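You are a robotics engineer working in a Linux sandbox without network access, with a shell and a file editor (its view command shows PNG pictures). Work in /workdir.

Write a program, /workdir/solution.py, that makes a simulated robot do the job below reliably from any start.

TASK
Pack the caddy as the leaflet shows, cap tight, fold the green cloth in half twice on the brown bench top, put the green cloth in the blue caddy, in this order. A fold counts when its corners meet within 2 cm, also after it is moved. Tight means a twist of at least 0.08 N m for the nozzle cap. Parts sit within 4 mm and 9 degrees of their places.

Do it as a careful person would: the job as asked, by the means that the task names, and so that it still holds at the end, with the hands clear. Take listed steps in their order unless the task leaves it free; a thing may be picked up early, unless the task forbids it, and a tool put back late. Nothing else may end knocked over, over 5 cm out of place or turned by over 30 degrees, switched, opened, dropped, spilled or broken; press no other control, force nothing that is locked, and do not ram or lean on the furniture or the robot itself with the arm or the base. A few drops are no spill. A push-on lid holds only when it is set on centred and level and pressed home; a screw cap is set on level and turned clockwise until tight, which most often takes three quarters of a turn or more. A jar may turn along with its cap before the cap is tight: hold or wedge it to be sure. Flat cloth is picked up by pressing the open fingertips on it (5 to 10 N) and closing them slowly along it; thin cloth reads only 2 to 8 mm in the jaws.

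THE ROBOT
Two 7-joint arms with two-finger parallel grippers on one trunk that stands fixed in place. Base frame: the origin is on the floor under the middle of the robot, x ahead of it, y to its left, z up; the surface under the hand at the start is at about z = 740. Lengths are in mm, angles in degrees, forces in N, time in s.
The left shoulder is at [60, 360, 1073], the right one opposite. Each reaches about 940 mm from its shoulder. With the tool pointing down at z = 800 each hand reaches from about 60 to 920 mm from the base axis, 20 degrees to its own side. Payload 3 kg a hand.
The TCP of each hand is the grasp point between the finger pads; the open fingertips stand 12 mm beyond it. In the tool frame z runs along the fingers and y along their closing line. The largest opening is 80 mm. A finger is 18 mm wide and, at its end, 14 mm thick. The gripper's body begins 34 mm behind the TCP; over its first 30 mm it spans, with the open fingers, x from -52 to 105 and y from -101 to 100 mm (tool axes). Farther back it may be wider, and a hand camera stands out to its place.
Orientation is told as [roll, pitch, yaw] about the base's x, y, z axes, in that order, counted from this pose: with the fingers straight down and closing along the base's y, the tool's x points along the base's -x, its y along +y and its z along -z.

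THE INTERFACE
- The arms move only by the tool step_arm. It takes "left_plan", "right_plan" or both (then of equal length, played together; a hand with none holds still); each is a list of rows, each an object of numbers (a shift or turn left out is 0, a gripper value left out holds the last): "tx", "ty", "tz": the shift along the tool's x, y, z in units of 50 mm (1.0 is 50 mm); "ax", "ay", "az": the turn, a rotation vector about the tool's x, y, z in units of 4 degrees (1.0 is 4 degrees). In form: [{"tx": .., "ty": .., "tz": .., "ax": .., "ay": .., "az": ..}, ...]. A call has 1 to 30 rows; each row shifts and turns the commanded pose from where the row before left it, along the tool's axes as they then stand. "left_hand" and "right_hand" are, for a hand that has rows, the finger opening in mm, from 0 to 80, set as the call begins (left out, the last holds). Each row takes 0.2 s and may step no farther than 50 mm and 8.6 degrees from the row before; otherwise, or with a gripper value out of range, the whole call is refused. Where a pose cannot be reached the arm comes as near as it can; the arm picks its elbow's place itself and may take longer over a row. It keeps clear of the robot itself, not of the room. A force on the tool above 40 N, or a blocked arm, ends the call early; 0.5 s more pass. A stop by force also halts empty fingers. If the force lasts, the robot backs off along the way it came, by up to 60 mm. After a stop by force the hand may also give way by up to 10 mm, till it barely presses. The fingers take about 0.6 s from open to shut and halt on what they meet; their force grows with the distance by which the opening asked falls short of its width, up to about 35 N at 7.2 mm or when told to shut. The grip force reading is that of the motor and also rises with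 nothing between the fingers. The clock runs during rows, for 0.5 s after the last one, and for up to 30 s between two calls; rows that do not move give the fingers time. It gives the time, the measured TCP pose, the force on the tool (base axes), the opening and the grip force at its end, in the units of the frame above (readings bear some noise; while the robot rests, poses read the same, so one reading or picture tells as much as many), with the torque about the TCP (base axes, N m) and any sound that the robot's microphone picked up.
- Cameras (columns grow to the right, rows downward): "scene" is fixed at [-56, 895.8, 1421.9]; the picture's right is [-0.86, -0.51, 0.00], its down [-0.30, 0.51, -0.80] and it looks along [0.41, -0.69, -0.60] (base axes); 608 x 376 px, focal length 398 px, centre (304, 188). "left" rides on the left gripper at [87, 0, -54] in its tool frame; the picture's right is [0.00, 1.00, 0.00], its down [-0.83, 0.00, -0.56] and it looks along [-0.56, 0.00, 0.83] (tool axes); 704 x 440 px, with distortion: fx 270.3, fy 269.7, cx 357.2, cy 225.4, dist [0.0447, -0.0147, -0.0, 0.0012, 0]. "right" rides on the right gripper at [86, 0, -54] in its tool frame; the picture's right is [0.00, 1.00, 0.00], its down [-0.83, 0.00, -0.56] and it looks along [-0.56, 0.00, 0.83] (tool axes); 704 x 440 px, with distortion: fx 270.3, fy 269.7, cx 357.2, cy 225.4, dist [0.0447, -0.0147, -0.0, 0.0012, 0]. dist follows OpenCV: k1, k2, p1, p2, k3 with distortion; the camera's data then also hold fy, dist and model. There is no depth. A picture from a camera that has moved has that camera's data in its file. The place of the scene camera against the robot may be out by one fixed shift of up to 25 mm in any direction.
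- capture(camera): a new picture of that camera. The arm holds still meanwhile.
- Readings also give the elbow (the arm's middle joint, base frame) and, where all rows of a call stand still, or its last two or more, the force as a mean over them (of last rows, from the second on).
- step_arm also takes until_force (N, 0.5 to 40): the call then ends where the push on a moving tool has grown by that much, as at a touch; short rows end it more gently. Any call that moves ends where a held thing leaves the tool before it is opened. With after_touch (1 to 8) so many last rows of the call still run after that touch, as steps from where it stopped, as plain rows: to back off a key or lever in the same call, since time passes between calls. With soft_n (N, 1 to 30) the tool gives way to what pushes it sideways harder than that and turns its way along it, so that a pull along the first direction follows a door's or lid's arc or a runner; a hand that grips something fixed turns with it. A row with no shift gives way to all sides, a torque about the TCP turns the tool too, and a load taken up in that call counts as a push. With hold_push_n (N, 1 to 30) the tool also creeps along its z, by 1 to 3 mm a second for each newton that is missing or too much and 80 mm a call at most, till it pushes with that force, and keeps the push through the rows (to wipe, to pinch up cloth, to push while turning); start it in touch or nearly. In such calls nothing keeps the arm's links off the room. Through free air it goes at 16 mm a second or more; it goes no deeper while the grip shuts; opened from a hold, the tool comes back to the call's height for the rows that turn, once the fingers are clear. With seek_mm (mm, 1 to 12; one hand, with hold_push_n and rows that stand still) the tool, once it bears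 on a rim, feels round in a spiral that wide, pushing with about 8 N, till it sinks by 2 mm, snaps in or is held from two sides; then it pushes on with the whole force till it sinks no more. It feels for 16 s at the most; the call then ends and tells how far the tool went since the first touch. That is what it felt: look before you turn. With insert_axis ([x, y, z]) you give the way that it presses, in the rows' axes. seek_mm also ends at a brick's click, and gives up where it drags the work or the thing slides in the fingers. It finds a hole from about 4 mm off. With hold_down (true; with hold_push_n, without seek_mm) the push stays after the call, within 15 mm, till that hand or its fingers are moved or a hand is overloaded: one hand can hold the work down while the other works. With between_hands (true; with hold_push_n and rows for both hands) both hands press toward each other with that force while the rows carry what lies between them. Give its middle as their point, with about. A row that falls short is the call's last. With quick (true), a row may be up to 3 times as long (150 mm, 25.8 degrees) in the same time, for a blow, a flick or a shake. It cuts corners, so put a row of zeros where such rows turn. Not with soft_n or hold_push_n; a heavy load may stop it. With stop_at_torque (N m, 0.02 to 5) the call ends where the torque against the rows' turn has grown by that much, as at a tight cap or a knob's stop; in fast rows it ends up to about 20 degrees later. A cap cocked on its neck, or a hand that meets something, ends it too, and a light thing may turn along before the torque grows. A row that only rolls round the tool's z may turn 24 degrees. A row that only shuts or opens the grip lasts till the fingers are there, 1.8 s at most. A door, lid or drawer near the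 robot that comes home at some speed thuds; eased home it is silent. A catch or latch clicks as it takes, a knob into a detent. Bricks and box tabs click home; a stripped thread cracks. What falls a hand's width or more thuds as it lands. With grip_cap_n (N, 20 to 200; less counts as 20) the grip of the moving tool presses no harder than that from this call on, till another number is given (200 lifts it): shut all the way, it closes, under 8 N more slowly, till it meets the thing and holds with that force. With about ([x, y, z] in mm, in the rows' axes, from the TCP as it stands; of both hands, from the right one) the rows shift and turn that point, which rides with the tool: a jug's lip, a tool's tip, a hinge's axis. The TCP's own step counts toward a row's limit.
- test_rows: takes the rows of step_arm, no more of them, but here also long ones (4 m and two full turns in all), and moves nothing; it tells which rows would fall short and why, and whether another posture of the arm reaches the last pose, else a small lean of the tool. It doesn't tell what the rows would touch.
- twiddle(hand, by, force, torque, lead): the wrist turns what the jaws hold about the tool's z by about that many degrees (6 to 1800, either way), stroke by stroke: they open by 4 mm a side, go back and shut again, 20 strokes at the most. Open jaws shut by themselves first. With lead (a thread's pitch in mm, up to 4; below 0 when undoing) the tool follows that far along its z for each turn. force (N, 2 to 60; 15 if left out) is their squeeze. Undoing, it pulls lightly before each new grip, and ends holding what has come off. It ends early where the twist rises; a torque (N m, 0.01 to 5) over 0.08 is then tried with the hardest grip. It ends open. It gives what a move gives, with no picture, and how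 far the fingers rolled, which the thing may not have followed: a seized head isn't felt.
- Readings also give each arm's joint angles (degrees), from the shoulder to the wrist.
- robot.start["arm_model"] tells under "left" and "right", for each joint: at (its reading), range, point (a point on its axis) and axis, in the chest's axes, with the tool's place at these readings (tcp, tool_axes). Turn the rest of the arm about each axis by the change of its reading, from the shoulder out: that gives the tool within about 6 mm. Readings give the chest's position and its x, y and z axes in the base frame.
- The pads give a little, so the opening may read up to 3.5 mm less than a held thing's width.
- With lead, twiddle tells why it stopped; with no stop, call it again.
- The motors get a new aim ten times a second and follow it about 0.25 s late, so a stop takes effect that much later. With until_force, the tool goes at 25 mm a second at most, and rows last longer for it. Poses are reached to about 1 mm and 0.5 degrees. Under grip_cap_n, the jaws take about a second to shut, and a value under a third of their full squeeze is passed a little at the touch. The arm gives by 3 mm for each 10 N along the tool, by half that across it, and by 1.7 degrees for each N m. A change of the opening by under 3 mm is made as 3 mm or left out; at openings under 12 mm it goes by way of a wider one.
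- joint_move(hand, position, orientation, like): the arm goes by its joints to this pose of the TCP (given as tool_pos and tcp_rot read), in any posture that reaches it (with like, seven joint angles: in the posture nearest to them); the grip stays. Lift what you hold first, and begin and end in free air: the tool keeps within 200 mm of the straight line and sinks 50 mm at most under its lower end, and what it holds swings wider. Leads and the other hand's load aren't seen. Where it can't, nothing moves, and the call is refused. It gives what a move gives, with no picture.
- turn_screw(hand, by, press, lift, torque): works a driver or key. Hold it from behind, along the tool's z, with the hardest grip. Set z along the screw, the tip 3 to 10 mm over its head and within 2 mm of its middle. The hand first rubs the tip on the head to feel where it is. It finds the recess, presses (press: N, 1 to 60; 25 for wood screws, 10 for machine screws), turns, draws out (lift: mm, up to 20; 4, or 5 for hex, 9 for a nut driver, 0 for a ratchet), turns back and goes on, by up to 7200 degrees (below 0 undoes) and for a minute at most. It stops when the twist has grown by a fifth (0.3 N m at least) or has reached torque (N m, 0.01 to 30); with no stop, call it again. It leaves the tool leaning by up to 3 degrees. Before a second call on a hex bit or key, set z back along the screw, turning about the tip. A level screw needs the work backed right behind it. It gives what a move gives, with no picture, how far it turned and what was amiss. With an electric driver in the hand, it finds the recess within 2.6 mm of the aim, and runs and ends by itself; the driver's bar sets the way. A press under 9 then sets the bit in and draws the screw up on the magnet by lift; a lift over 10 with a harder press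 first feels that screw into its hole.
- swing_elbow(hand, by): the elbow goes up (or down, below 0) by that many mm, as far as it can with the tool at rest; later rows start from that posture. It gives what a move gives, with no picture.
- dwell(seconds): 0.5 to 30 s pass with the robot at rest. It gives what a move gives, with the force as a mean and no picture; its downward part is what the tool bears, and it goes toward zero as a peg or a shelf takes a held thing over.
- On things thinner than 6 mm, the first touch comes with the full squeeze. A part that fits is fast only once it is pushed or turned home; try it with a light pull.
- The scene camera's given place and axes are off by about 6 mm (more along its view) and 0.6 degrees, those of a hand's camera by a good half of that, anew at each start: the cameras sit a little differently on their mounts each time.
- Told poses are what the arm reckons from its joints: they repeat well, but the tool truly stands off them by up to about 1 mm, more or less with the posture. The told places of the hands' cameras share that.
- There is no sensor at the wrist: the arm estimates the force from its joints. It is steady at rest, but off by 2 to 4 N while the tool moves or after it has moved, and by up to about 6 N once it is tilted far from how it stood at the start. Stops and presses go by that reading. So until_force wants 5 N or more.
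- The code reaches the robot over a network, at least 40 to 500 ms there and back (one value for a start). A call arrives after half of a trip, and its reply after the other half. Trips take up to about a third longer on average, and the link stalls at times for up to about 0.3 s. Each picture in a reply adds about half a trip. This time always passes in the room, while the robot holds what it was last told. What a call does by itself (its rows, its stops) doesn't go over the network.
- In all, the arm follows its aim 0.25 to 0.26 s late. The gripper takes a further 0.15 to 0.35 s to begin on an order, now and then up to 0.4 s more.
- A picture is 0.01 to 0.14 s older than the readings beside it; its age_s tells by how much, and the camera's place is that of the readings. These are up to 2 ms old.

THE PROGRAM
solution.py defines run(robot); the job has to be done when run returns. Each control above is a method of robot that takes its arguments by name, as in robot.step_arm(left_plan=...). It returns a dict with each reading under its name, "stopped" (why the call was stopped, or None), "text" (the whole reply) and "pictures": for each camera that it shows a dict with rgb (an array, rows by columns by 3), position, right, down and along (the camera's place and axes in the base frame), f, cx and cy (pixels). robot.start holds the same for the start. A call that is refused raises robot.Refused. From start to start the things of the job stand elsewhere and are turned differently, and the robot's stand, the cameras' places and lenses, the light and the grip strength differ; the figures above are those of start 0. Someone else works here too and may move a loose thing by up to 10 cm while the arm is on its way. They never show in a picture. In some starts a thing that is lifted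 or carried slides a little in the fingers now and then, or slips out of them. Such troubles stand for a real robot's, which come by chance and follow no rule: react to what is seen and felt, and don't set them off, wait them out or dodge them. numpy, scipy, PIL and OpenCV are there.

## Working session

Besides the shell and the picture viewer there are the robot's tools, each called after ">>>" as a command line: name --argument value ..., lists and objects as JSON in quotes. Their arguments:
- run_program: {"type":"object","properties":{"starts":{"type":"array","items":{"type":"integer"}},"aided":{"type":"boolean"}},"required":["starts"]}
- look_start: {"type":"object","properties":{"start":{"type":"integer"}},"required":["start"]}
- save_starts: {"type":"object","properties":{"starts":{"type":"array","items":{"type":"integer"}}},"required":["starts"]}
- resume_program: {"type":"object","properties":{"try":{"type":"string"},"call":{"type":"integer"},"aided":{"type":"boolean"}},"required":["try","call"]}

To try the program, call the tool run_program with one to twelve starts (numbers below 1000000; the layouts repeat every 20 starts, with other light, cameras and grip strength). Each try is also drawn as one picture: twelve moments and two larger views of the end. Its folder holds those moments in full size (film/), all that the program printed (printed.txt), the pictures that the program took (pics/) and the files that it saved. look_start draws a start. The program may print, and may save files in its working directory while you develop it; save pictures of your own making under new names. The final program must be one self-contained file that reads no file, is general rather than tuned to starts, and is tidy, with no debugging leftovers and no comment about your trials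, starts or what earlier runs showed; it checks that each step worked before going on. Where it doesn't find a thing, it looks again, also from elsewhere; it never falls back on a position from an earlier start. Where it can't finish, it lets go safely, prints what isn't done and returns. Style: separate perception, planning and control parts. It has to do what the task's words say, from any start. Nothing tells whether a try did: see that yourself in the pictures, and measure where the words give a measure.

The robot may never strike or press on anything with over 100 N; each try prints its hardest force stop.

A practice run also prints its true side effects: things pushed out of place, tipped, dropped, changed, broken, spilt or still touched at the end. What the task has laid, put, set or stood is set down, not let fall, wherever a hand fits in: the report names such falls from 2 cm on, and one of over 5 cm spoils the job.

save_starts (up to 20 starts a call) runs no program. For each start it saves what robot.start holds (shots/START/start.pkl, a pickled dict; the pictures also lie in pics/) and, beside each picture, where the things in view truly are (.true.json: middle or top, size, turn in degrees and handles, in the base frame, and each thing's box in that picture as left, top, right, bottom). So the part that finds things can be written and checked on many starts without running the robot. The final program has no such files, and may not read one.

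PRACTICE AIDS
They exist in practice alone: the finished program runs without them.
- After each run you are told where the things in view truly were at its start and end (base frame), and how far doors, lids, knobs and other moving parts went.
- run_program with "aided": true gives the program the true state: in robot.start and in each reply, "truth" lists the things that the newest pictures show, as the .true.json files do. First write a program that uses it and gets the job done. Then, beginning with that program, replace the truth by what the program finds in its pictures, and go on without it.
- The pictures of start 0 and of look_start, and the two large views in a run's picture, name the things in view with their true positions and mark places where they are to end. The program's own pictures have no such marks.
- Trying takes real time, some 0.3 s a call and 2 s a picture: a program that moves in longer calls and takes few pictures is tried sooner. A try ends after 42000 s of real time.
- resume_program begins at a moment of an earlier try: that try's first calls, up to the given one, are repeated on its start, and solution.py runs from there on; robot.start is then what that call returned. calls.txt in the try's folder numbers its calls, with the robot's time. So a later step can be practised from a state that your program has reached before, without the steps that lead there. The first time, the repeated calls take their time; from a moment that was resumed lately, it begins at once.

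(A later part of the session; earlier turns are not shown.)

```bash
cd /workdir && cat src/d_planning.py src/e_control.py
```

```text
# ======================================================================================
# Planning
# ======================================================================================

HANDS = ("right", "left")
WRIST = 207.0
CRUISE = 1050.0
BENCH_CLUTTER = 165.0
EASY_POSTURE, EASY_RANGE = vec(0, 20, 0, 110, 0, 75, -45), vec(60, 70, 65, 70, 130, 75, 150)

Route = namedtuple("Route", "cost way joints bones by_rows")


def stacked(ways, length=30, angle=8):
    """Ways of equally many poses, cut into equally many short steps: places, axes, and the poses' steps."""
    p = np.array([[pose.p for pose in way] for way in ways])
    R = np.array([[pose.R for pose in way] for way in ways])
    places, axes, marks = [p[:, 0]], [R[:, 0]], [0]
    for k in range(1, p.shape[1]):
        shift = p[:, k] - p[:, k - 1]
        twist = Rotation.from_matrix(R[:, k - 1].transpose(0, 2, 1) @ R[:, k]).as_rotvec()
        count = int(max(norm(shift, axis=1).max() / length, np.degrees(norm(twist, axis=1).max()) / angle)) + 1
        for share in np.arange(1, count + 1) / count:
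            places.append(p[:, k - 1] + shift * share)
            axes.append(R[:, k - 1] @ Rotation.from_rotvec(twist * share).as_matrix())
        marks.append(len(places) - 1)
    return np.array(places), np.array(axes), marks


class Arm:
    """An arm's kinematics, for many postures at a time."""

    def __init__(self, start, hand):
        model = start["arm_model"][hand]
        chest = Pose(start["chest position"], np.array(start["chest axes"]).T)
        self.at = np.array(model["at"])
        self.low, self.high = np.array(model["range"]).T
        self.points, self.axes = chest @ model["point"], unit(np.array(model["axis"])) @ chest.R.T
        self.tool = chest @ Pose(model["tcp"], np.array(model["tool_axes"]).T)
        self.shoulder = self.points[1]
        self.cross = np.array([np.cross(np.eye(3), axis) for axis in self.axes])

    def chain(self, joints):
        """The tool's places and axes, and the joints' points and axes."""
        angle = np.radians(joints - self.at).T[..., None, None]
        turns = np.eye(3) + np.sin(angle) * self.cross[:, None] + (1 - np.cos(angle)) * (self.cross @ self.cross)[:, None]
        R, shift, points, axes = np.broadcast_to(np.eye(3), turns[0].shape), 0, [], []
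        for point, axis, one in zip(self.points, self.axes, turns):
            points.append(R @ point + shift)
            axes.append(R @ axis)
            R = R @ one
            shift = points[-1] - R @ point
        return R @ self.tool.p + shift, R @ self.tool.R, np.stack(points, 1), np.stack(axes, 1)

    def correction(self, joints, p, R, free, damping=1e-4):
        """The least change of the free joints toward the poses, and how far off they are."""
        place, frame, points, axes = self.chain(joints)
        twist = np.cross(frame, R, axis=1).sum(2) / 2
        past = np.einsum("nij,nij->n", frame, R) < 1
        twist[past] = unit(twist[past] + 1e-6)
        error = np.hstack([(p - place) / 500, twist])
        slopes = np.concatenate([np.cross(axes, place[:, None] - points) / 500, axes], 2) * free[..., None]
        pull = np.linalg.solve(slopes.transpose(0, 2, 1) @ slopes + damping * np.eye(6), error[..., None])
        return np.degrees((slopes @ pull)[..., 0]), np.abs(error).max(1)

    def postures(self, p, R):
        """Various postures that reach each of the poses, and the pose that each belongs to."""
        seeds = np.array([(-0.7 * swing, 25, swing, 125, roll, 50, 0)
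                          for swing in (0, -20, 20, -40, 40, -65, 65) for roll in (0, 110, -110)], float)
        owner = np.repeat(np.arange(len(p)), len(seeds))
        p, R, joints = p[owner], R[owner], np.tile(seeds, (len(p), 1))
        joints[:, 0] += heading((p - WRIST * R[..., 2] - self.shoulder).T)
        joints[:, 6] = wrap(heading(np.einsum("nij,ni->jn", self.chain(joints)[1], R[..., 0])) + 45) - 45
        free = np.tile(np.arange(7) != 2, (len(p), 1))
        for _ in range(16):
            change, error = self.correction(joints, p, R, free, 5e-4)
            change *= 30 / np.maximum(np.abs(change).max(1, keepdims=True), 30)
            joints = np.clip(joints + change, self.low, self.high)
        good = error < 2e-3
        keep = np.unique(np.c_[owner, (joints / 8).round()][good], axis=0, return_index=True)[1]
        return joints[good][keep], owner[good][keep]

    def bones(self, joints):
        """Points along the arm's middle line, from its foot to the hand."""
        place, frame, points, _ = self.chain(joints)
        knots = [points[:, 0] - UP * 300, points[:, 0], points[:, 3], points[:, 4]]
        line = [a + (b - a) * share for a, b in zip(knots, knots[1:]) for share in (0, 0.25, 0.5, 0.75)]
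        return np.stack(line + [points[:, 4], place - frame[..., 2] * WRIST, place - frame[..., 2] * 140], 1)

    def follow(self, joints, places, axes):
        """How the joints go when rows lead the tool through the poses, and how awkward that is."""
        path, stuck, lost = [], 0, False
        for p, R in zip(places, axes):
            free = np.ones(joints.shape, bool)
            for _ in range(3):
                change, error = self.correction(joints, p, R, free)
                free &= (joints + change > self.low) & (joints + change < self.high)
                joints = np.clip(joints + change, self.low, self.high)
            camera = p + R @ vec(100, 0, -68) - self.shoulder
            lost = lost | (error > 6e-3) | (norm(camera[:, :2], axis=1) < 116)
            stuck = stuck + ~free.all(1)
            path.append(joints)
        path = np.array(path)
        margin = np.minimum(np.minimum(path - self.low, self.high - path).min((0, 2)), 25)
        speed = np.abs(np.diff(path, axis=0, prepend=path[:1])).max((0, 2))
        elbow = self.chain(path[::3].reshape(-1, 7))[2][:, 3, 2].reshape(-1, len(joints)).min(0)
        twisted = np.maximum(np.abs(path - EASY_POSTURE) - EASY_RANGE, 0).sum(2).max(0)
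        cost = (twisted / 4 + 2 * stuck + 2 * np.maximum(12 - margin, 0) + 0.2 * (25 - margin) + 0.7 * np.maximum(speed - 15, 0)
                + np.maximum(1200 - elbow, 0) / 15 + np.maximum(50 - path[..., 3].min(0), 0) / 2)
        return path, np.where(lost, np.inf, cost)

    def routes(self, ways, now, tool, by_rows_only=False):
        """For each way, the postures to go it in, best first; entered by rows from the present one, or by joints."""
        places, axes, marks = stacked(ways)
        lead = stacked([[tool, way[0]] for way in ways])
        path, entry = self.follow(np.tile(now, (len(ways), 1)), *lead[:2])
        joints, owner, entry = path[-1], np.arange(len(ways)), entry / 4
        if not by_rows_only:
            others, owners = self.postures(places[0], axes[0])
            joints, owner = np.vstack([joints, others]), np.concatenate([owner, owners])
            entry = np.concatenate([entry, 2 + np.abs(others[:, 2]) / 30 + np.abs(others - now).max(1) / 100])
        path, cost = self.follow(joints, places[:, owner], axes[:, owner])
        cost, found = cost + entry, [[] for _ in ways]
        for k in np.argsort(cost)[:np.isfinite(cost).sum()]:
            if len(found[owner[k]]) < 8:
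                bones = self.bones(path[marks, k])
                found[owner[k]].append(Route(cost[k], ways[owner[k]], joints[k], bones, k < len(ways)))
        return found

    def strain(self, pose):
        """A quick guess at how awkward a pose is for the arm."""
        reach = pose.back(WRIST).p - self.shoulder
        return max(380 - norm(reach), norm(reach) - 720, 0) / 10


class Obstacles:
    """Points on everything that the hand and arm must keep off."""

    def __init__(self, clouds):
        self.points = np.vstack(clouds)
        self.tree = cKDTree(self.points)

    def gap(self, shape, pose):
        """The room between a shape and the obstacles or the bench, counted up to 20 mm."""
        gap, into = 20.0, pose.inverse()
        for solid in shape.solids:
            corners = pose @ solid.corners
            low, high = corners.min(0) - gap, corners.max(0) + gap
            near = self.points[self.points[:, 2] > low[2]]
            near = near[((near > low) & (near < high)).all(1)]
            gap = min(gap, corners[:, 2].min() - BENCH + 6, solid.distance(into @ near).min(initial=gap))
            if gap < 0:
                break
        return gap

    def arm_gap(self, bones):
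        points = bones[:, 8:14].reshape(-1, 3)
        return min(self.tree.query(points)[0].min(), points[:, 2].min() - BENCH) - 65


def crowding(gap):
    return np.inf if gap < 2 else max(11 - gap, 0) ** 2 / 8


Stance = namedtuple("Stance", "cost frame tool opening")
Transfer = namedtuple("Transfer", "cost grasp pick place route")

STAND_OFF = 70


def by_cost(options):
    return sorted(options, key=lambda option: option.cost)


def hub(pose):
    """Free air from which to begin a way."""
    wrist = pose.back(WRIST).p
    return pose.at_height(CRUISE) + X * (np.clip(wrist[0], 450, 580) - wrist[0])


def aloft(tool, load=None):
    """The tool raised till it, and the points of its load, clear all that stands on the bench."""
    points = hand_shape(80).corners if load is None else np.vstack([hand_shape(80).corners, load])
    return tool + UP * max(BENCH + BENCH_CLUTTER - (tool @ points)[:, 2].min(), 0)


def way_in(tool):
    return [aloft(tool.back(STAND_OFF)), tool.back(STAND_OFF), tool]


def way_out(tool):
    return [tool.back(45), aloft(tool.back(45)), hub(tool.back(45))]


def load_of(part, grasp):
    return grasp.pose.inverse() @ part.shape.corners


def makeshift_grasps(part, rest):
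    """Any grasps, from above, in which the pads meet the resting part on opposite sides."""
    points, found = rest @ part.shape.points, []
    top = points[:, 2].max()
    heights = {max(top - depth, BENCH + 13.5) for depth in (15, 8, -3)}
    for yaw, tilt, side, z in itertools.product(range(0, 360, 10), (0, 15, -15, 30, -30), (0, 4, -4), heights):
        tool = Pose(rest @ part.heart, tool_axes(yaw, tilt)).at_height(z) @ Pose(X * side)
        x, y, depth = (tool.inverse() @ points).T
        pad, core = (np.abs(x) < 9) & (depth < 12), (np.abs(x) < 7) & (depth < 9)
        if core.sum() < 10 or np.ptp(y[pad]) > min(np.ptp(y[core]) + 1.2, 66):
            continue
        low, high = y[core].min(), y[core].max()
        first, second = (np.c_[x, depth][core & (np.abs(y - end) < 0.8)] for end in (low, high))
        if norm(first[:, None] - second, axis=2).min() < 0.35 * (high - low):
            cost = 3 + abs(side) / 2 + max(z + 15 - top, 0) / 4
            found.append(Grasp(rest.inverse() @ tool @ Pose(Y * (low + high) / 2), high - low, cost))
    return found


class PartPlanner:
    """Finds how one arm can take a part from one place to another."""

    def __init__(self, arm, joints, tool, obstacles, part, failed=()):
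        self.arm, self.joints, self.tool, self.obstacles, self.part = arm, joints, tool, obstacles, part
        self.failed = failed

    def stance(self, frame, grasp, slacks):
        """The hand at a grasp of the part in this frame, opened by the best of the slacks; None without room."""
        tool = frame @ grasp.pose
        if abs(tool.R[2, 1]) > 0.1 or tool.R[2, 2] > 0.1 or self.arm.strain(tool) > 20:
            return None
        best, lean = None, np.degrees(np.arccos(min(-tool.R[2, 2], 1)))
        shunned = sum(len(tool.steps_to(pose, 25, 25)) == 1 for pose in self.failed)
        for k, slack in enumerate(slacks):
            opening, gap = round(grasp.width + slack), 20
            for pose in (tool, tool.back(22), tool.back(45), tool + UP * 28):
                gap = min(gap, self.obstacles.gap(hand_shape(opening), pose)) if gap >= 2 else gap
            cost = self.arm.strain(tool) + lean / 12 + crowding(gap) + 3 * k + 12 * shunned
            if cost < (best.cost if best else np.inf):
                best = Stance(cost, frame, tool, opening)
            if gap > 7:
                break
        return best

    def stances(self, frame, twins, grasps, slacks):
        """By grasp, the stances in which the hand has room."""
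        found = {grasp: [stance for twin in twins if (stance := self.stance(frame @ twin, grasp, slacks))]
                 for grasp in grasps}
        return {grasp: stances for grasp, stances in found.items() if stances}

    def picks(self, rest, grasps=None):
        return self.stances(rest, self.part.twins, self.part.grasps if grasps is None else grasps, (18, 8))

    def places(self, goal, grasps=None):
        return self.stances(goal, self.part.twins, self.part.grasps if grasps is None else grasps, (9,))

    def makeshift_picks(self, rest):
        picks = self.stances(rest, [Pose()], makeshift_grasps(self.part, rest), (14, 7))
        return dict(sorted(picks.items(), key=lambda item: item[0].cost + item[1][0].cost)[:12])

    @staticmethod
    def pairs(picks, places):
        found = []
        for grasp in places:
            for pick, place in itertools.product(picks.get(grasp, ()), places[grasp]):
                swing = norm(rotation_vector(pick.tool.R.T @ place.tool.R))
                found.append(Transfer(grasp.cost + pick.cost + place.cost + swing / 60, grasp, pick, place, None))
        return by_cost(found)

    def way(self, transfer):
        pick, place, load = transfer.pick.tool, transfer.place.tool, load_of(self.part, transfer.grasp)
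        before = way_in(pick)
        return [hub(before[0])] + before + [aloft(pick, load), aloft(place, load), place] + way_out(place)

    def routed(self, transfers, batch=40, batches=5):
        """Those of the transfers that the arm can do, best first."""
        found = []
        for first in range(0, min(len(transfers), batch * batches), batch):
            some = transfers[first:first + batch]
            for transfer, routes in zip(some, self.arm.routes([self.way(t) for t in some], self.joints, self.tool)):
                route = next((route for route in routes if self.obstacles.arm_gap(route.bones) > 0), None)
                if route:
                    found.append(transfer._replace(cost=transfer.cost + route.cost, route=route))
            if found and min(transfer.cost for transfer in found) < some[-1].cost + 10:
                break
        return by_cost(found)

    def rests_at(self, spot):
        return [Pose(spot, turn(UP, yaw)) @ rest for rest in self.part.rests for yaw in self.part.yaws(rest, 30)]

    def direct(self, rest, goal):
        picks = self.picks(rest)
        return self.routed(self.pairs(picks, self.places(goal, picks)))

    def aside(self, rest, spots, goal=None):
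        """Transfers to a free spot; with a goal, to where the part is best taken anew for it."""
        picks, places = self.picks(rest), self.places(goal) if goal else {}
        cramped = min((stance.cost for stances in picks.values() for stance in stances), default=np.inf) > 7
        makeshifts = self.makeshift_picks(rest) if cramped else {}
        found = []
        for spot in spots:
            for stop in self.rests_at(spot):
                firsts = self.pairs(picks, self.places(stop, picks))[:3]
                if stop.R[2] @ rest.R[2] > 0.99:
                    firsts += self.pairs(makeshifts, self.stances(stop, [Pose()], makeshifts, (9,)))[:2]
                if firsts and goal:
                    onward = self.pairs(self.picks(stop, places), places)
                    firsts = [first._replace(cost=first.cost + (onward[0].cost if onward else 60)) for first in firsts]
                found += firsts
            if sum(transfer.cost < 35 for transfer in found) > 12:
                break
        return self.routed(by_cost(found), batches=2)


def viewpoint(arm, eye, yaw, target):
    """The tool pose that puts the hand's camera as near to the eye as is comfortable, with the target in sight."""
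    eye = np.array(eye, float)
    for _ in range(4):
        slant = np.degrees(np.arctan2((target - eye) @ direction(yaw), eye[2] - target[2]))
        tool = Pose(eye, tool_axes(yaw, np.clip(slant - 25, -34, 25))) @ Pose(-CAMERA)
        reach = flat(tool.back(WRIST).p - arm.shoulder)
        shift = unit(reach) * (np.clip(norm(reach), 350, 660) - norm(reach))
        eye += shift
    return tool + shift

# ======================================================================================
# Control
# ======================================================================================


class Trouble(Exception):
    """A step went wrong; it may be tried again."""


class Slipped(Trouble):
    """The held thing has left the fingers."""


class OutOfReach(Trouble):
    """The arm came only near to a pose."""


class Body:
    """The robot's arms and cameras, driven by poses."""

    def __init__(self, robot):
        self.robot, self.reading = robot, robot.start
        self.arms = {hand: Arm(robot.start, hand) for hand in HANDS}
        self.mounts = {hand: Pose() for hand in HANDS}
        self.aim = {hand: self.pose(hand) for hand in HANDS}

    def pose(self, hand):
        angles = Rotation.from_euler("xyz", self.reading[hand + "_tcp_rot"], degrees=True)
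        return Pose(self.reading[hand + "_tool_pos"], angles.as_matrix() @ TOOL_DOWN)

    def joints(self, hand):
        return np.array(self.reading[hand + "_joint angles"], float)

    def opening(self, hand):
        return self.reading[hand + "_grip_width"]

    def look(self, hand):
        picture = self.robot.capture(camera=hand)["pictures"][hand]
        return View(picture, self.mounts[hand], self.pose(hand), self.opening(hand))

    def call(self, control, hands, **arguments):
        """Uses a control that leaves the hands wherever it ends."""
        try:
            self.reading = getattr(self.robot, control)(**arguments)
        except self.robot.Refused as refusal:
            raise Trouble(f"{control} was refused: {refusal}")
        self.aim.update({hand: self.pose(hand) for hand in hands})

    def rows(self, ways, length, angle):
        """Equally many rows for each hand, through the poses of its way."""
        here, rows = {hand: self.aim[hand] for hand in ways}, {hand: [] for hand in ways}
        for poses in zip(*ways.values()):
            count = max(len(here[hand].steps_to(pose, length, angle)) for hand, pose in zip(ways, poses))
            for hand, pose in zip(ways, poses):
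                stops = [here[hand].toward(pose, k / count) for k in range(count + 1)]
                for step in (a.inverse() @ b for a, b in zip(stops, stops[1:])):
                    numbers = [*step.p / 50, *rotation_vector(step.R) / 4]
                    rows[hand].append(dict(zip(("tx", "ty", "tz", "ax", "ay", "az"), map(float, numbers))))
                here[hand] = pose
        return rows

    def move(self, ways, length=45, angle=8, opening=None, rest=0, **options):
        """Leads the hands through their ways together. True if that ended early at the touch asked for."""
        rows = {hand: plan + [{}] * rest for hand, plan in self.rows(ways, length, angle).items()}
        if opening is not None:
            options.update({hand + "_hand": float(opening) for hand in ways})
        for first in range(0, len(next(iter(rows.values()))), 30):
            self.call("step_arm", ways, **{hand + "_plan": rows[hand][first:first + 30] for hand in ways}, **options)
            stopped = self.reading["stopped"]
            if stopped and "left the tool" in stopped:
                raise Slipped("the held thing left the fingers")
            if stopped and "until_force" in options and "as much as was asked" in stopped:
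                return True
            if stopped:
                raise Trouble(stopped)
            if "out of reach" in self.reading["text"]:
                raise OutOfReach("a pose was out of reach")
        for hand, way in ways.items():
            if "hold_push_n" not in options and norm(self.aim[hand].p - way[-1].p) < 4:
                self.aim[hand] = way[-1]
        return False

    def go(self, hand, *poses, **options):
        return self.move({hand: poses}, **options)

    def exactly(self, hand, pose):
        """The aim under which the hand, which stands a little off its aim, comes to the pose."""
        now, aim = self.pose(hand), self.aim[hand]
        return Pose(pose.p + aim.p - now.p, aim.R @ now.R.T @ pose.R)

    def grip(self, hands, opening, rest=2, **options):
        self.move({hand: [self.aim[hand]] for hand in hands}, opening=opening, rest=rest, **options)

    def withdraw(self, hand, *poses):
        """Goes through the poses into free air, as far as the arm can."""
        for pose in poses:
            with contextlib.suppress(OutOfReach):
                self.go(hand, pose, length=30)

    def enter(self, hand, route):
        """Takes the hand from free air to the first pose of a route, in the route's posture."""
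        first = route.way[0]
        if route.by_rows:
            self.go(hand, first)
            return
        self.withdraw(hand, hub(self.aim[hand]))
        angles = Rotation.from_matrix(first.R @ TOOL_DOWN).as_euler("xyz", degrees=True)
        self.call("joint_move", [hand], hand=hand, position=first.p.tolist(), orientation=angles.tolist(),
                  like=route.joints.tolist())

    def enter_any(self, hand, routes):
        """Enters the first of the routes that the robot takes, and gives its index."""
        for k, route in enumerate(routes[:6]):
            try:
                self.enter(hand, route if k == 0 else route._replace(by_rows=False))
                return k
            except Trouble:
                continue
        raise Trouble("the arm found no way there")

    def reach(self, hand, pose):
        """From free air to another pose in free air."""
        arm, state = self.arms[hand], (self.joints(hand), self.aim[hand])
        routes = arm.routes([[pose]], *state, by_rows_only=True)[0]
        if not routes or routes[0].cost > 3:
            routes = arm.routes([[hub(pose), pose]], *state)[0]
        if len(routes[self.enter_any(hand, routes)].way) > 1:
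            self.go(hand, pose)

    def look_from(self, hand, eye, yaw, target):
        self.reach(hand, viewpoint(self.arms[hand], eye, yaw, target))
        return self.look(hand)

    def park(self, hand):
        self.reach(hand, Pose(self.arms[hand].shoulder * (1, 1.45, 0) + (420, 0, CRUISE), tool_axes(0)))
```

```bash
cd /workdir && cat src/f_packing.py src/z_run.py dev/log.py dev/ld.py dev/lg.sh
```

```text
# ======================================================================================
# The job: packing
# ======================================================================================

HAND = "right"
TIGHT = 0.14
OVERVIEWS = ((500, -150), (400, -50), (620, -250), (550, 50), (450, -350))
SURVEY = (((-110, -170, 320), 0, (-50, -170, 20)), ((-20, 20, 320), -45, (60, -120, 20)),
          ((170, -170, 330), 90, (170, -170, 20)), ((20, -380, 300), 80, (50, -200, 20)))
SECOND_SURVEY = (((-80, 120, 340), 0, (0, 120, 0)), ((150, 60, 340), 45, (200, 100, 0)),
                 ((-60, -330, 320), 0, (30, -330, 0)), ((200, -330, 330), 90, (230, -280, 0)))
SPOTS = ((0, 0), (55, 0), (-55, 0), (0, 45), (0, -45))
CORNER_SPOTS = ((85, 70), (-85, 70), (85, 0), (-85, 0))
SOCKET_DEPTH = INSERT_TOP - FLOOR


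class Packer:
    """Puts the parts into the caddy in the leaflet's order, and screws the cap tight."""

    def __init__(self, body, scene):
        self.body, self.scene = body, scene
        self.held, self.tight, self.failed = None, False, []

    def undone(self):
        return [name for name in PARTS if not self.scene.seated(name) or (name == "cap" and not self.tight)]

    def overview(self):
        for x, y in OVERVIEWS:
            view = self.body.look_from(HAND, vec(x, y, 1230), 0, vec(x - 70, y, BENCH))
            caddy, quality = find_caddy(view)
            if quality > 0.6:
                return view, caddy
        raise Trouble("the caddy is not to be seen")

    def survey(self):
        """Looks at the caddy and the bench beside it from several sides, and finds what stands there."""
        body, scene = self.body, self.scene
        body.grip([HAND], 80, rest=0)
        view, caddy = self.overview()
        views = [view]
        for stations in (SURVEY, SECOND_SURVEY):
            views += [body.look_from(HAND, caddy.p + eye, yaw, caddy.p + target) for eye, yaw, target in stations]
            body.mounts[HAND], scene.poses["caddy"], _ = calibrate(views, caddy, scene.bodies("caddy", "leaflet"))
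            finder = Finder(scene, [view.mounted(body.mounts[HAND]) for view in views])
            finder.fixture("rack")
            missing = [name for name in ("leaflet", *PARTS)
                       if not (finder.part if name in PARTS else finder.fixture)(name)]
            if not missing:
                scene.clutter = finder.clutter()
                self.tight &= scene.seated("cap")
                return
        raise Trouble(f"the {missing[0]} is not to be seen")

    def planner(self, name, *without):
        body, obstacles = self.body, Obstacles(self.scene.clouds(name, *without))
        return PartPlanner(body.arms[HAND], body.joints(HAND), body.aim[HAND], obstacles, PARTS[name], self.failed)

    def spots(self, offsets):
        return [self.scene.poses["caddy"] @ (COMPARTMENT + (x, y, 0)) for x, y in offsets]

    def sight(self, name, frame):
        """The part's frame as the hand's camera sees it now; it must be about where it was."""
        scene, part = self.scene, PARTS[name]
        scene.poses[name], view = frame, self.body.look(HAND)
        seen, quality = best_fit(scene.refit(name, [view], reaches=reaches) for reaches in ((4, 3, 2), (10, 6, 3, 2)))
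        if quality < 0.35 or norm(seen @ part.middle - frame @ part.middle) > 9:
            raise Trouble(f"the {name} is not where it was")
        scene.poses[name] = seen
        return seen

    def take(self, name, transfers):
        """Picks the part up by the best transfer that the arm enters, and gives that transfer."""
        body = self.body
        if not transfers:
            raise Trouble(f"the hand finds no way to take the {name}")
        transfer = transfers[body.enter_any(HAND, [transfer.route for transfer in transfers])]
        grasp, pick = transfer.grasp, transfer.pick
        body.go(HAND, *way_in(pick.tool)[:2], opening=pick.opening, length=30)
        frame = self.sight(name, pick.frame)
        self.failed.append(pick.tool)
        touched = body.go(HAND, (frame @ grasp.pose).back(35), length=6, until_force=12)
        if not touched:
            frame = self.sight(name, frame)
            tool = body.exactly(HAND, frame @ grasp.pose)
            touched = body.go(HAND, tool.back(28), tool, length=6, until_force=12)
        if touched:
            raise Trouble(f"the hand met something on its way to the {name}")
        body.grip([HAND], 0, rest=3)
        if not grasp.width - 6 < body.opening(HAND) < grasp.width + 3:
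            body.grip([HAND], pick.opening)
            raise Trouble(f"the fingers did not close on the {name}")
        del self.scene.poses[name]
        self.held = name, pick._replace(frame=frame), grasp
        body.go(HAND, tool + UP * 30, length=8)
        body.go(HAND, aloft(tool, load_of(PARTS[name], grasp)), length=25)
        self.failed.pop()
        return transfer

    def bring(self, place, height):
        """Carries the held part to this height over a place, and sees how it sits in the fingers there."""
        body, (name, origin, grasp) = self.body, self.held
        part = PARTS[name]
        body.go(HAND, aloft(place.tool, load_of(part, grasp)), place.tool + UP * height, length=35)
        view = body.look(HAND)
        if body.opening(HAND) < grasp.width / 2:
            raise Slipped(f"the {name} has left the fingers")
        seen, quality = refine_grasp(view, part, grasp)
        grasp = seen if quality > 0.35 else grasp
        self.held = name, origin, grasp
        return view.among([(part.shape, view.tool @ grasp.pose.inverse())]), grasp

    def let_go(self, name, frame, opening):
        """Leaves the part in this frame and takes the hand away; gives a picture taken on the way."""
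        body = self.body
        body.grip([HAND], opening)
        self.held, self.scene.poses[name] = None, frame
        out = way_out(body.aim[HAND])
        body.go(HAND, out[0], length=12)
        view = body.look(HAND)
        body.withdraw(HAND, *out[1:])
        return view

    def set_down(self, place):
        _, grasp = self.bring(place, 45)
        tool = place.frame @ grasp.pose
        self.body.go(HAND, tool + UP * 30, length=12)
        self.body.go(HAND, tool + UP * 5, tool + UP * -1, length=3, until_force=6)
        self.let_go(self.held[0], place.frame, place.opening)

    def set_aside(self, name, transfers):
        self.set_down(self.take(name, transfers).place)

    def aim_at(self, name, place, holder, height):
        """Holds the part over its seat, sights the thing that is to hold it, and gives the tool's pose at the seat."""
        scene = self.scene
        twin = scene.seat(name).inverse() @ place.frame
        view, grasp = self.bring(place, height)
        seen, quality = scene.refit(holder, [view])
        if quality < 0.25:
            raise Trouble(f"the {holder} is not where it was")
        scene.poses[holder] = seen
        return scene.seat(name) @ twin, scene.seat(name) @ twin @ grasp.pose

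    def insert(self, name, transfers):
        body, place = self.body, self.take(name, transfers).place
        for _ in range(3):
            frame, tool = self.aim_at(name, place, "caddy", SOCKET_DEPTH + 22)
            body.go(HAND, body.exactly(HAND, tool + UP * (SOCKET_DEPTH + 5)), length=8)
            aim = body.exactly(HAND, tool)
            if body.go(HAND, aim + UP * (SOCKET_DEPTH + 4), aim + UP * (SOCKET_DEPTH - 7), length=1.5, until_force=6):
                body.call("step_arm", [HAND], **{HAND + "_plan": [{}] * 3}, hold_push_n=8, seek_mm=4,
                          insert_axis=(tool.R.T @ -UP).tolist())
                aim = body.aim[HAND].at_height(aim.p[2])
            if 1.5 < body.pose(HAND).p[2] - tool.p[2] < SOCKET_DEPTH - 2:
                body.go(HAND, aim + UP * 0.3, length=2.5, until_force=8)
            if body.pose(HAND).p[2] - tool.p[2] < SOCKET_DEPTH - 10:
                return self.check_seat(name, self.let_go(name, frame, place.opening))
            body.go(HAND, body.aim[HAND] + UP * 25, length=8)
        raise Trouble(f"the {name} does not go in")

    def check_seat(self, name, view):
        if self.scene.refit(name, [view], spread=(1, 1, 0.7, 1, 1, 2))[1] < 0.4:
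            raise Trouble(f"the {name} does not show in its seat")

    def set_on(self, name, transfers):
        """Sets the cap on the bottle's neck."""
        body, place, neck = self.body, self.take(name, transfers).place, BOTTLE.height - CAP_SEAT
        frame, tool = self.aim_at(name, place, "bottle", neck + 15)
        body.go(HAND, body.exactly(HAND, tool + UP * (neck + 4)), length=6)
        body.go(HAND, body.exactly(HAND, tool), length=1.2, until_force=5)
        self.let_go(name, frame + UP * CAP_LOOSE, place.opening)

    def tighten(self):
        """Takes the cap from above, and turns it till it is tight and down on the neck."""
        body, scene = self.body, self.scene
        tool = Pose(scene.poses["cap"].p + UP * 10.5, tool_axes(0))
        body.reach(HAND, hub(tool))
        body.go(HAND, tool.back(STAND_OFF), opening=44, length=30)
        cap = self.sight("cap", scene.poses["cap"])
        tool = body.exactly(HAND, tool + flat(cap.p - tool.p))
        if body.go(HAND, tool.back(35), tool, length=6, until_force=12):
            raise Trouble("the hand met something on its way to the cap")
        for _ in range(3):
            body.call("twiddle", [HAND], hand=HAND, by=900, force=20, torque=TIGHT, lead=3)
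            self.tight = "rose to the torque" in body.reading["text"]
            if self.tight:
                break
        self.check_seat("cap", self.let_go("cap", scene.seat("cap"), 44))

    def boxed_in(self, name):
        planner, rest = self.planner(name), self.scene.poses[name]
        return not planner.picks(rest) and not planner.makeshift_picks(rest)

    def bottle_would_bar_cap(self):
        scene, bottle = self.scene, self.scene.poses["bottle"]
        scene.poses["bottle"] = scene.seat("bottle")
        barred = self.boxed_in("cap")
        scene.poses["bottle"] = bottle
        return barred

    def step(self, name):
        """Does the next thing that is needed to get the part into its seat."""
        scene = self.scene
        if name == "cap" and norm(scene.poses["cap"].p - scene.seat("cap").p) < CAP_LOOSE + 4:
            return self.tighten()
        if name == "bottle" and self.bottle_would_bar_cap():
            if self.boxed_in("cap"):
                return self.set_aside(name, self.planner(name).aside(scene.poses[name], self.spots(CORNER_SPOTS)))
            goal = scene.seat("bottle") + UP * CAP_SEAT
            return self.set_aside("cap", self.planner("cap").aside(scene.poses["cap"], self.spots(SPOTS), goal))
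        planner, rest, goal = self.planner(name), scene.poses[name], scene.seat(name)
        transfers = planner.direct(rest, goal)
        if not transfers or transfers[0].cost > 30:
            others = planner.aside(rest, self.spots(SPOTS), goal)
            if others and (not transfers or others[0].cost + 15 < transfers[0].cost):
                return self.set_aside(name, others)
        (self.set_on if name == "cap" else self.insert)(name, transfers)

    def recover(self, trouble):
        """Puts back what is still held, and takes the hand into free air."""
        body = self.body
        if self.held and not isinstance(trouble, Slipped) and body.opening(HAND) > 2:
            with contextlib.suppress(Trouble):
                name, origin, grasp = self.held
                body.withdraw(HAND, aloft(body.aim[HAND], load_of(PARTS[name], grasp)))
                self.set_down(origin)
        if self.held:
            self.held = None
            body.grip([HAND], min(body.opening(HAND) + 12, 80))
        if aloft(body.aim[HAND]).p[2] > body.aim[HAND].p[2]:
            body.withdraw(HAND, *way_out(body.aim[HAND]))

    def run(self):
        """True once a survey shows every part in its seat."""
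        self.body.park("left")
        for _ in range(8):
            try:
                self.survey()
                if not self.undone():
                    return True
                for _ in range(14):
                    if self.undone():
                        self.step(self.undone()[0])
            except Trouble as trouble:
                print("Packing:", trouble)
                with contextlib.suppress(Trouble):
                    self.recover(trouble)
        return False


def run(robot):
    Packer(Body(robot), Scene()).run()


# ---------------- dev: logging
import os,re,time,pickle,builtins,traceback,sys
np.set_printoptions(precision=1,suppress=True,linewidth=220)
_log=open('log.txt','a',buffering=1); T0=time.time()
def log(*a): builtins.print(*a,file=_log)
def start_no():
    m=re.search(r'start(\d+)',os.getcwd()); return int(m.group(1)) if m else -1
def where(): return '>'.join(f.name for f in traceback.extract_stack() if f.filename==__file__ and f.name not in ('where','run','wrapped','call','move','go','__call__','<lambda>','traced','_run'))
def ps(T): return '%s/%s'%(np.round(T.p,1),np.round([heading(T.R[:,0]) if T.R[2,2]>.7 else heading(T.R[:,2]),np.degrees(np.arccos(np.clip(T.R[2,2],-1,1)))],1)) if T is not None else 'None'
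class Spy:
    def __init__(s,r): s.r=r; s.start=r.start; s.Refused=r.Refused; s.n=0; s.k=0; s.last=r.start; s.truth=r.start.get('truth'); globals()['SPY']=s
    def __getattr__(s,name):
        def wrapped(**kw):
            try: r=getattr(s.r,name)(**kw)
            except s.r.Refused as e: log('   REFUSED',name,e); raise
            s.n+=1; s.truth=r.get('truth',s.truth)
            if name=='capture':
                cam=kw['camera']; pic=dict(r['pictures'][cam]); pic['rgb']=cv2.imencode('.png',pic['rgb'])[1]
                pickle.dump(dict(pic=pic,cam=cam,where=where(),truth=s.truth,name=globals().get('NOW'),reading={k:v for k,v in s.last.items() if k not in('pictures','truth')},mount=[(m.p,m.R) for m in [BODY.mounts.get(cam,Pose())]][0],scene={k:(v.p,v.R) for k,v in SCENE.poses.items()}),open('v%03d.pkl'%s.k,'wb'))
                log('   #%d pic v%03d'%(s.n,s.k),where()); s.k+=1; return r
            s.last=r; hs=[h for h in HANDS if h+'_plan' in kw or kw.get('hand')==h]
            ex=[l for l in r['text'].split('\n') if l and not re.match(r'(left_|right_|time|chest|left joints|right joints|stops so far|stopped: None)',l)]
            log('   #%d %s t%.0f(%d)'%(s.n,name[:5],r['time'],time.time()-T0),where().split('>')[-1],{k:v for k,v in kw.items() if k in('until_force','hold_push_n','seek_mm')} or '',*['%s %s %s F%s w%s q%s'%(h[0],r[h+'_tool_pos'],r[h+'_tcp_rot'],r[h+'_ft_force'],r[h+'_grip_width'],np.round(r[h+'_joint angles']).astype(int).tolist()) for h in hs],ex or '')
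            return r
        return wrapped
def trace(owner,name,show=None,before=None):
    f=owner[name] if isinstance(owner,dict) else getattr(owner,name)
    def traced(*a,**k):
        if before: before(*a,**k)
        t=time.process_time()
        try: r=f(*a,**k)
        except Exception as e: log('!!',name,type(e).__name__,e); raise
        if show: log(name,show(r,*a,**k),'[%.1fs]'%(time.process_time()-t))
        return r
    if isinstance(owner,dict): owner[name]=traced
    else: setattr(owner,name,traced)
TN={'bottle':'square bottle','cap':'nozzle cap','brush':'round brush','pencil':'flat pencil','first pad':'clamp pad','second pad':'clamp pad','caddy':'blue caddy','leaflet':'leaflet'}
def tru(name,pose):
    if not SPY.truth or name not in TN or pose is None: return ''
    c=pose@(PARTS[name].middle if name in PARTS else UP*21); ts=[t for t in SPY.truth if t['name']==TN[name] and 'centre' in t]
    if not ts: return 'unseen'
    t=min(ts,key=lambda t:norm(c-t['centre'])); return 'err %s true %s yaw %s tilt %s'%(c-t['centre'],t['centre'],t['yaw'],t['tilt'])
dd=lambda T:'(%d,%d)'%(wrap(heading(T.R[:,1])-90),round(np.degrees(np.arctan2(-T.R[2,0],-T.R[2,2]))))
def show_plan(r,*a,**k): return 'NONE' if not r else 'n%d c%.0f w%.0f/%d %s %s rows %s'%(len(r),r[0].cost,r[0].grasp.width,r[0].pick.opening,dd(r[0].pick.tool),dd(r[0].place.tool),r[0].route.by_rows)
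G=globals()
trace(PartPlanner,'direct',show_plan); trace(PartPlanner,'aside',show_plan)
trace(Scene,'refit',lambda r,s,n,*a,**k:'%s %s q%.2f %s'%(n,ps(r[0]),r[1],tru(n,r[0])))
trace(G,'refine_grasp',lambda r,v,p,g:'d %s rot %s q%.2f %s'%((r[0].pose.inverse()@g.pose).p,rotation_vector((r[0].pose.inverse()@g.pose).R),r[1],tru(NOW,v.tool@r[0].pose.inverse())))
trace(G,'calibrate',lambda r,*a:'%s %s %s q%.2f'%(r[0].p,np.round(rotation_vector(r[0].R),2).tolist(),ps(r[1]),r[2]))
trace(Packer,'take',None,lambda s,n,t:(G.update(NOW=n),log('== TAKE',n)))
trace(Finder,'enter',lambda r,s,n,p,q,least=0:'%s %s q%.2f %s'%(n,ps(p),q,tru(n,p) if n in PARTS else ''))
trace(Packer,'recover',None,lambda s,t:log('== RECOVER',t))
trace(Body,'__init__',None,lambda s,r:G.update(BODY=s)); trace(Scene,'__init__',None,lambda s:G.update(SCENE=s))
_run=run
def run(robot):
    try: _run(Spy(robot))
    except Exception: log(traceback.format_exc()); builtins.print('CRASH',traceback.format_exc()[-200:])
import glob,pickle,os,sys,time
for _f in sorted(glob.glob('/workdir/src/[a-y]_*.py')): exec(compile(open(_f).read(),_f,'exec'))
np.set_printoptions(precision=2,suppress=True,linewidth=200)
def load(f): return pickle.load(open(f,'rb'))
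def draw(view,items,scale=3,crop=True,pad=15):
    im=cv2.resize(view.rgb[...,::-1].clip(0,255).astype(np.uint8),None,fx=scale,fy=scale,interpolation=cv2.INTER_CUBIC); allp=[]
    for shape,pose in items:
        e=shape.visible_edges(pose.inverse()@view.pose.p); P=pose@e.points; P=P[view.shows(P)] if len(P) else P
        if not len(P): continue
        px=view.pixels(P); allp.append(px)
        for u in (px+.5)*scale-.5: cv2.circle(im,tuple(int(round(a*8)) for a in u),8,(0,255,0),-1,cv2.LINE_AA,3)
    if crop and allp:
        a=np.vstack(allp); lo=np.maximum(a.min(0)-pad,0)*scale; hi=(a.max(0)+pad)*scale; im=im[int(lo[1]):int(hi[1]),int(lo[0]):int(hi[0])]
    return im
def sheet(ims,cols,size=None,f='/workdir/dev/v.png'):
    w,h=size or (max(i.shape[1] for i in ims),max(i.shape[0] for i in ims)); out=np.zeros((-(-len(ims)//cols)*h,cols*w,3),np.uint8)
    for k,i in enumerate(ims):
        s=min(w/i.shape[1],h/i.shape[0]); i=cv2.resize(i,(min(w,int(i.shape[1]*s)),min(h,int(i.shape[0]*s))),interpolation=cv2.INTER_AREA if s<1 else cv2.INTER_CUBIC) if size else i
        out[k//cols*h:k//cols*h+i.shape[0],k%cols*w:k%cols*w+i.shape[1]]=i
    cv2.imwrite(f,out)
def rec(f):
    d=load(f); d['pic']['rgb']=cv2.imdecode(d['pic']['rgb'],1); r=d['reading']; h=d['cam']
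    if h in HANDS:
        d['tool']=Pose(r[h+'_tool_pos'],Rotation.from_euler('xyz',r[h+'_tcp_rot'],degrees=True).as_matrix()@TOOL_DOWN)
        d['view']=View(d['pic'],Pose(*d['mount']),d['tool'],r[h+'_grip_width'])
    else: d['view']=View(d['pic'])
    d['scene']={k:Pose(*v) for k,v in d['scene'].items()}; return d
#!/bin/bash
# lg.sh run pattern-from count : compact log
grep -v ' pic v' /workdir/runs/$1/log.txt | egrep -v "${4:-  #.* (reach|enter|withdraw|grip|overview) }" | sed -E 's/\[[0-9.]+s\]//; s/ +/ /g; s/np.float64//g; s/ q\[[-0-9, ]*\]//; s/stopped in row [0-9]* \(right hand\): //; s/\(the readings are from after the stop\); the commanded pose is now the measured one//' | grep -A${3:-30} -m1 -- "$2" | cut -c1-${W:-200}
```

```bash
cd /workdir && ls runs | tail -12; W=260 dev/lg.sh 037_start216 'TAKE cap' 40
```

```text
036_start206
036_start207
036_start208
036_start209
037_start210
037_start211
037_start212
037_start213
037_start214
037_start215
037_start216
037_start219
== TAKE cap
 #33 step_ t74(211) take r [692.7, -253.0, 821.0] [0.2, 20.0, 115.5] F[-0.9, -2.7, -0.2] w48.0 
refit cap [ 708. -282.5 754.8]/[115.6 90. ] q0.86 err [ 1.3 0.5 -0.2] true [698.0, -265.0, 755.0] yaw 116.0 tilt 90 
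refit cap [ 708. -282.6 754.8]/[115.6 90. ] q0.87 err [ 1.3 0.5 -0.2] true [698.0, -265.0, 755.0] yaw 116.0 tilt 90 
 #35 step_ t76(216) take {'until_force': 12} r [698.0, -262.9, 788.0] [0.2, 20.0, 115.6] F[-0.1, -2.8, -0.7] w48.0 
refit cap [ 708.1 -282.3 754.8]/[115.8 90. ] q0.86 err [ 1.4 0.7 -0.2] true [698.0, -265.0, 755.0] yaw 116.0 tilt 90 
refit cap [ 708.1 -282.3 754.8]/[115.8 90. ] q0.86 err [ 1.4 0.7 -0.2] true [698.0, -265.0, 755.0] yaw 116.0 tilt 90 
 #37 step_ t78(221) take {'until_force': 12} r [704.3, -273.5, 755.6] [-0.1, 20.0, 115.8] F[-2.5, -1.4, 2.1] w47.8 
 #39 step_ t82(229) take r [704.1, -274.5, 785.0] [-0.1, 19.9, 115.7] F[-0.8, -2.4, -3.2] w28.8 
 #40 step_ t84(239) take r [704.2, -274.6, 920.0] [-0.1, 19.9, 115.7] F[-0.3, 1.0, -1.1] w28.8 
 #41 step_ t87(251) bring r [563.8, -220.0, 879.9] [0.2, -70.0, 149.7] F[-1.7, -2.3, -1.1] w28.8 
refine_grasp d [ 0.6 -0.3 -0.6] rot [-0. 0.3 0.3] q0.78 err [ 0.6 -0.1 0.1] true [564.0, -220.0, 890.0] yaw -30.0 tilt 0 
refit bottle [ 565.5 -220.6 745.2]/[90.8 0. ] q0.42 err [ 2.5 -0.6 -0.8] true [563.0, -220.0, 801.0] yaw -90.0 tilt 0 
 #43 step_ t89(257) set_on r [564.4, -220.6, 869.2] [-1.0, -70.3, 151.9] F[-2.0, -1.6, 0.8] w28.8 
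 #44 step_ t91(263) set_on {'until_force': 5} r [565.4, -220.7, 865.6] [-0.9, -70.3, 151.8] F[-2.3, -1.8, 1.8] w28.8 ["the force on the tool changed by as much as was asked; the commanded pose now lies on the row's line, as far along as the tool got"]
 #46 step_ t94(272) let_go r [601.7, -240.8, 880.3] [-0.9, -70.2, 151.8] F[-3.5, -1.3, 0.8] w38.8 
 #53 step_ t106(304) tighten r [565.6, -219.9, 928.2] [0.1, -0.3, -0.2] F[-2.5, -2.1, 0.4] w43.8 
refit cap [ 564.2 -220. 847.3]/[150.1 0. ] q0.72 err [ 1.2 -0. -0.7] true [563.0, -220.0, 868.0] yaw -31.0 tilt 0 
refit cap [ 564.3 -220. 847.3]/[150.3 0. ] q0.72 err [ 1.2 -0. -0.7] true [563.0, -220.0, 868.0] yaw -31.0 tilt 0 
 #55 step_ t110(313) tighten {'until_force': 12} r [564.7, -220.3, 857.7] [0.0, 0.2, -0.2] F[-2.7, -2.4, 1.6] w43.8 
 #56 twidd t175(534) tighten r [563.7, -219.7, 852.4] [0.1, 0.3, 7.4] F[-1.0, -1.5, 0.1] w46.4 ['fingers rolled: 770.0', 'strokes: 7']
 #57 twidd t203(611) tighten r [563.4, -219.2, 877.2] [-0.5, 0.9, 6.0] F[-1.4, -1.3, -0.3] w80.0 ['stopped: the force on the tool changed by as much as was asked; the commanded pose is now the measured one', 'fingers rolled: 2.0', 'strokes: 1']
 #58 twidd t209(623) tighten r [564.2, -219.1, 877.1] [-0.5, 0.7, 5.8] F[-1.0, -2.0, -1.3] w0.0 ['fingers rolled: 0.0', 'strokes: 0', 'stopped: the jaws are shut, and hold nothing']
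 #60 step_ t212(629) let_go r [564.2, -219.1, 922.5] [-0.5, 0.7, 5.8] F[-0.1, -0.7, -0.5] w43.8 
refit cap [ 565. -220.3 841.1]/[90.8 0.2] q0.09 err [ 26.9 13.7 -24.9] true [538.0, -234.0, 886.0] yaw -40.0 tilt 0 
== RECOVER the cap does not show in its seat
calibrate [ 0.4 -1.9 -5.9] [0.01, -0.04, -0.35] [ 498.7 -110.9 740.1]/[-18.5 0. ] q0.77 
enter rack [ 438.7 -320.9 741. ]/[0. 0.1] q0.84 
enter leaflet [775.6 -84.4 740. ]/[0.6 0.1] q0.52 
enter bottle [ 396.6 -399. 762.2]/[-0.1 90. ] q0.32 err [ -86.4 -165.1 -62.8] true [538.0, -234.0, 825.0] yaw -100.0 tilt 0 
enter cap [ 600. -452.7 755.2]/[-80.2 90. ] q0.23 err [ 65.4 -238.4 -130.8] true [538.0, -234.0, 886.0] yaw -40.0 tilt 0 
enter brush [ 503.6 -320.1 745.5]/[-0.7 0.1] q0.66 err [ 0.8 -0.1 0.5] true [503.0, -320.0, 808.0] yaw -90.0 tilt 0 
enter pencil [ 457.6 -320.7 745.5]/[-0.2 0.1] q0.70 err [ 0.7 -0.7 0.3] true [457.0, -320.0, 806.0] yaw -90.0 tilt 0 
enter first pad [ 613.7 -337.4 739.8]/[96.8 0. ] q0.82 err [ 0.7 -0.4 -0.2] true [613.0, -337.0, 770.0] yaw -174.0 tilt 0 
enter second pad [ 517.7 -368.9 739.7]/[66.4 0. ] q0.76 err [ 0.7 -0.9 -0.3] true [517.0, -368.0, 770.0] yaw -24.0 tilt 0 
calibrate [ 0.4 -1.8 -5.9] [0.03, -0.04, -0.28] [ 498.8 -110.8 740.1]/[-18.5 0. ] q0.74 
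enter rack [ 438.8 -320.5 741.3]/[-0. 0.1] q0.83 
enter leaflet [775.6 -83.6 740.1]/[1.1 0.1] q0.47 
enter bottle [ 347. -395.6 762.5]/[-0.3 90. ] q0.31 err [-136. -161.9 -62.4] true [538.0, -234.0, 825.0] yaw -100.0 tilt 0 
enter cap [ 599.6 -450.7 755.2]/[-90.3 90. ] q0.20 err [ 61.5 -236.7 -130.8] true [538.0, -234.0, 886.0] yaw -40.0 tilt 0 
enter brush [ 503.7 -320.2 745.6]/[-3.1 0.1] q0.69 err [ 0.8 -0.1 0.6] true [503.0, -320.0, 808.0] yaw -90.0 tilt 0 
```

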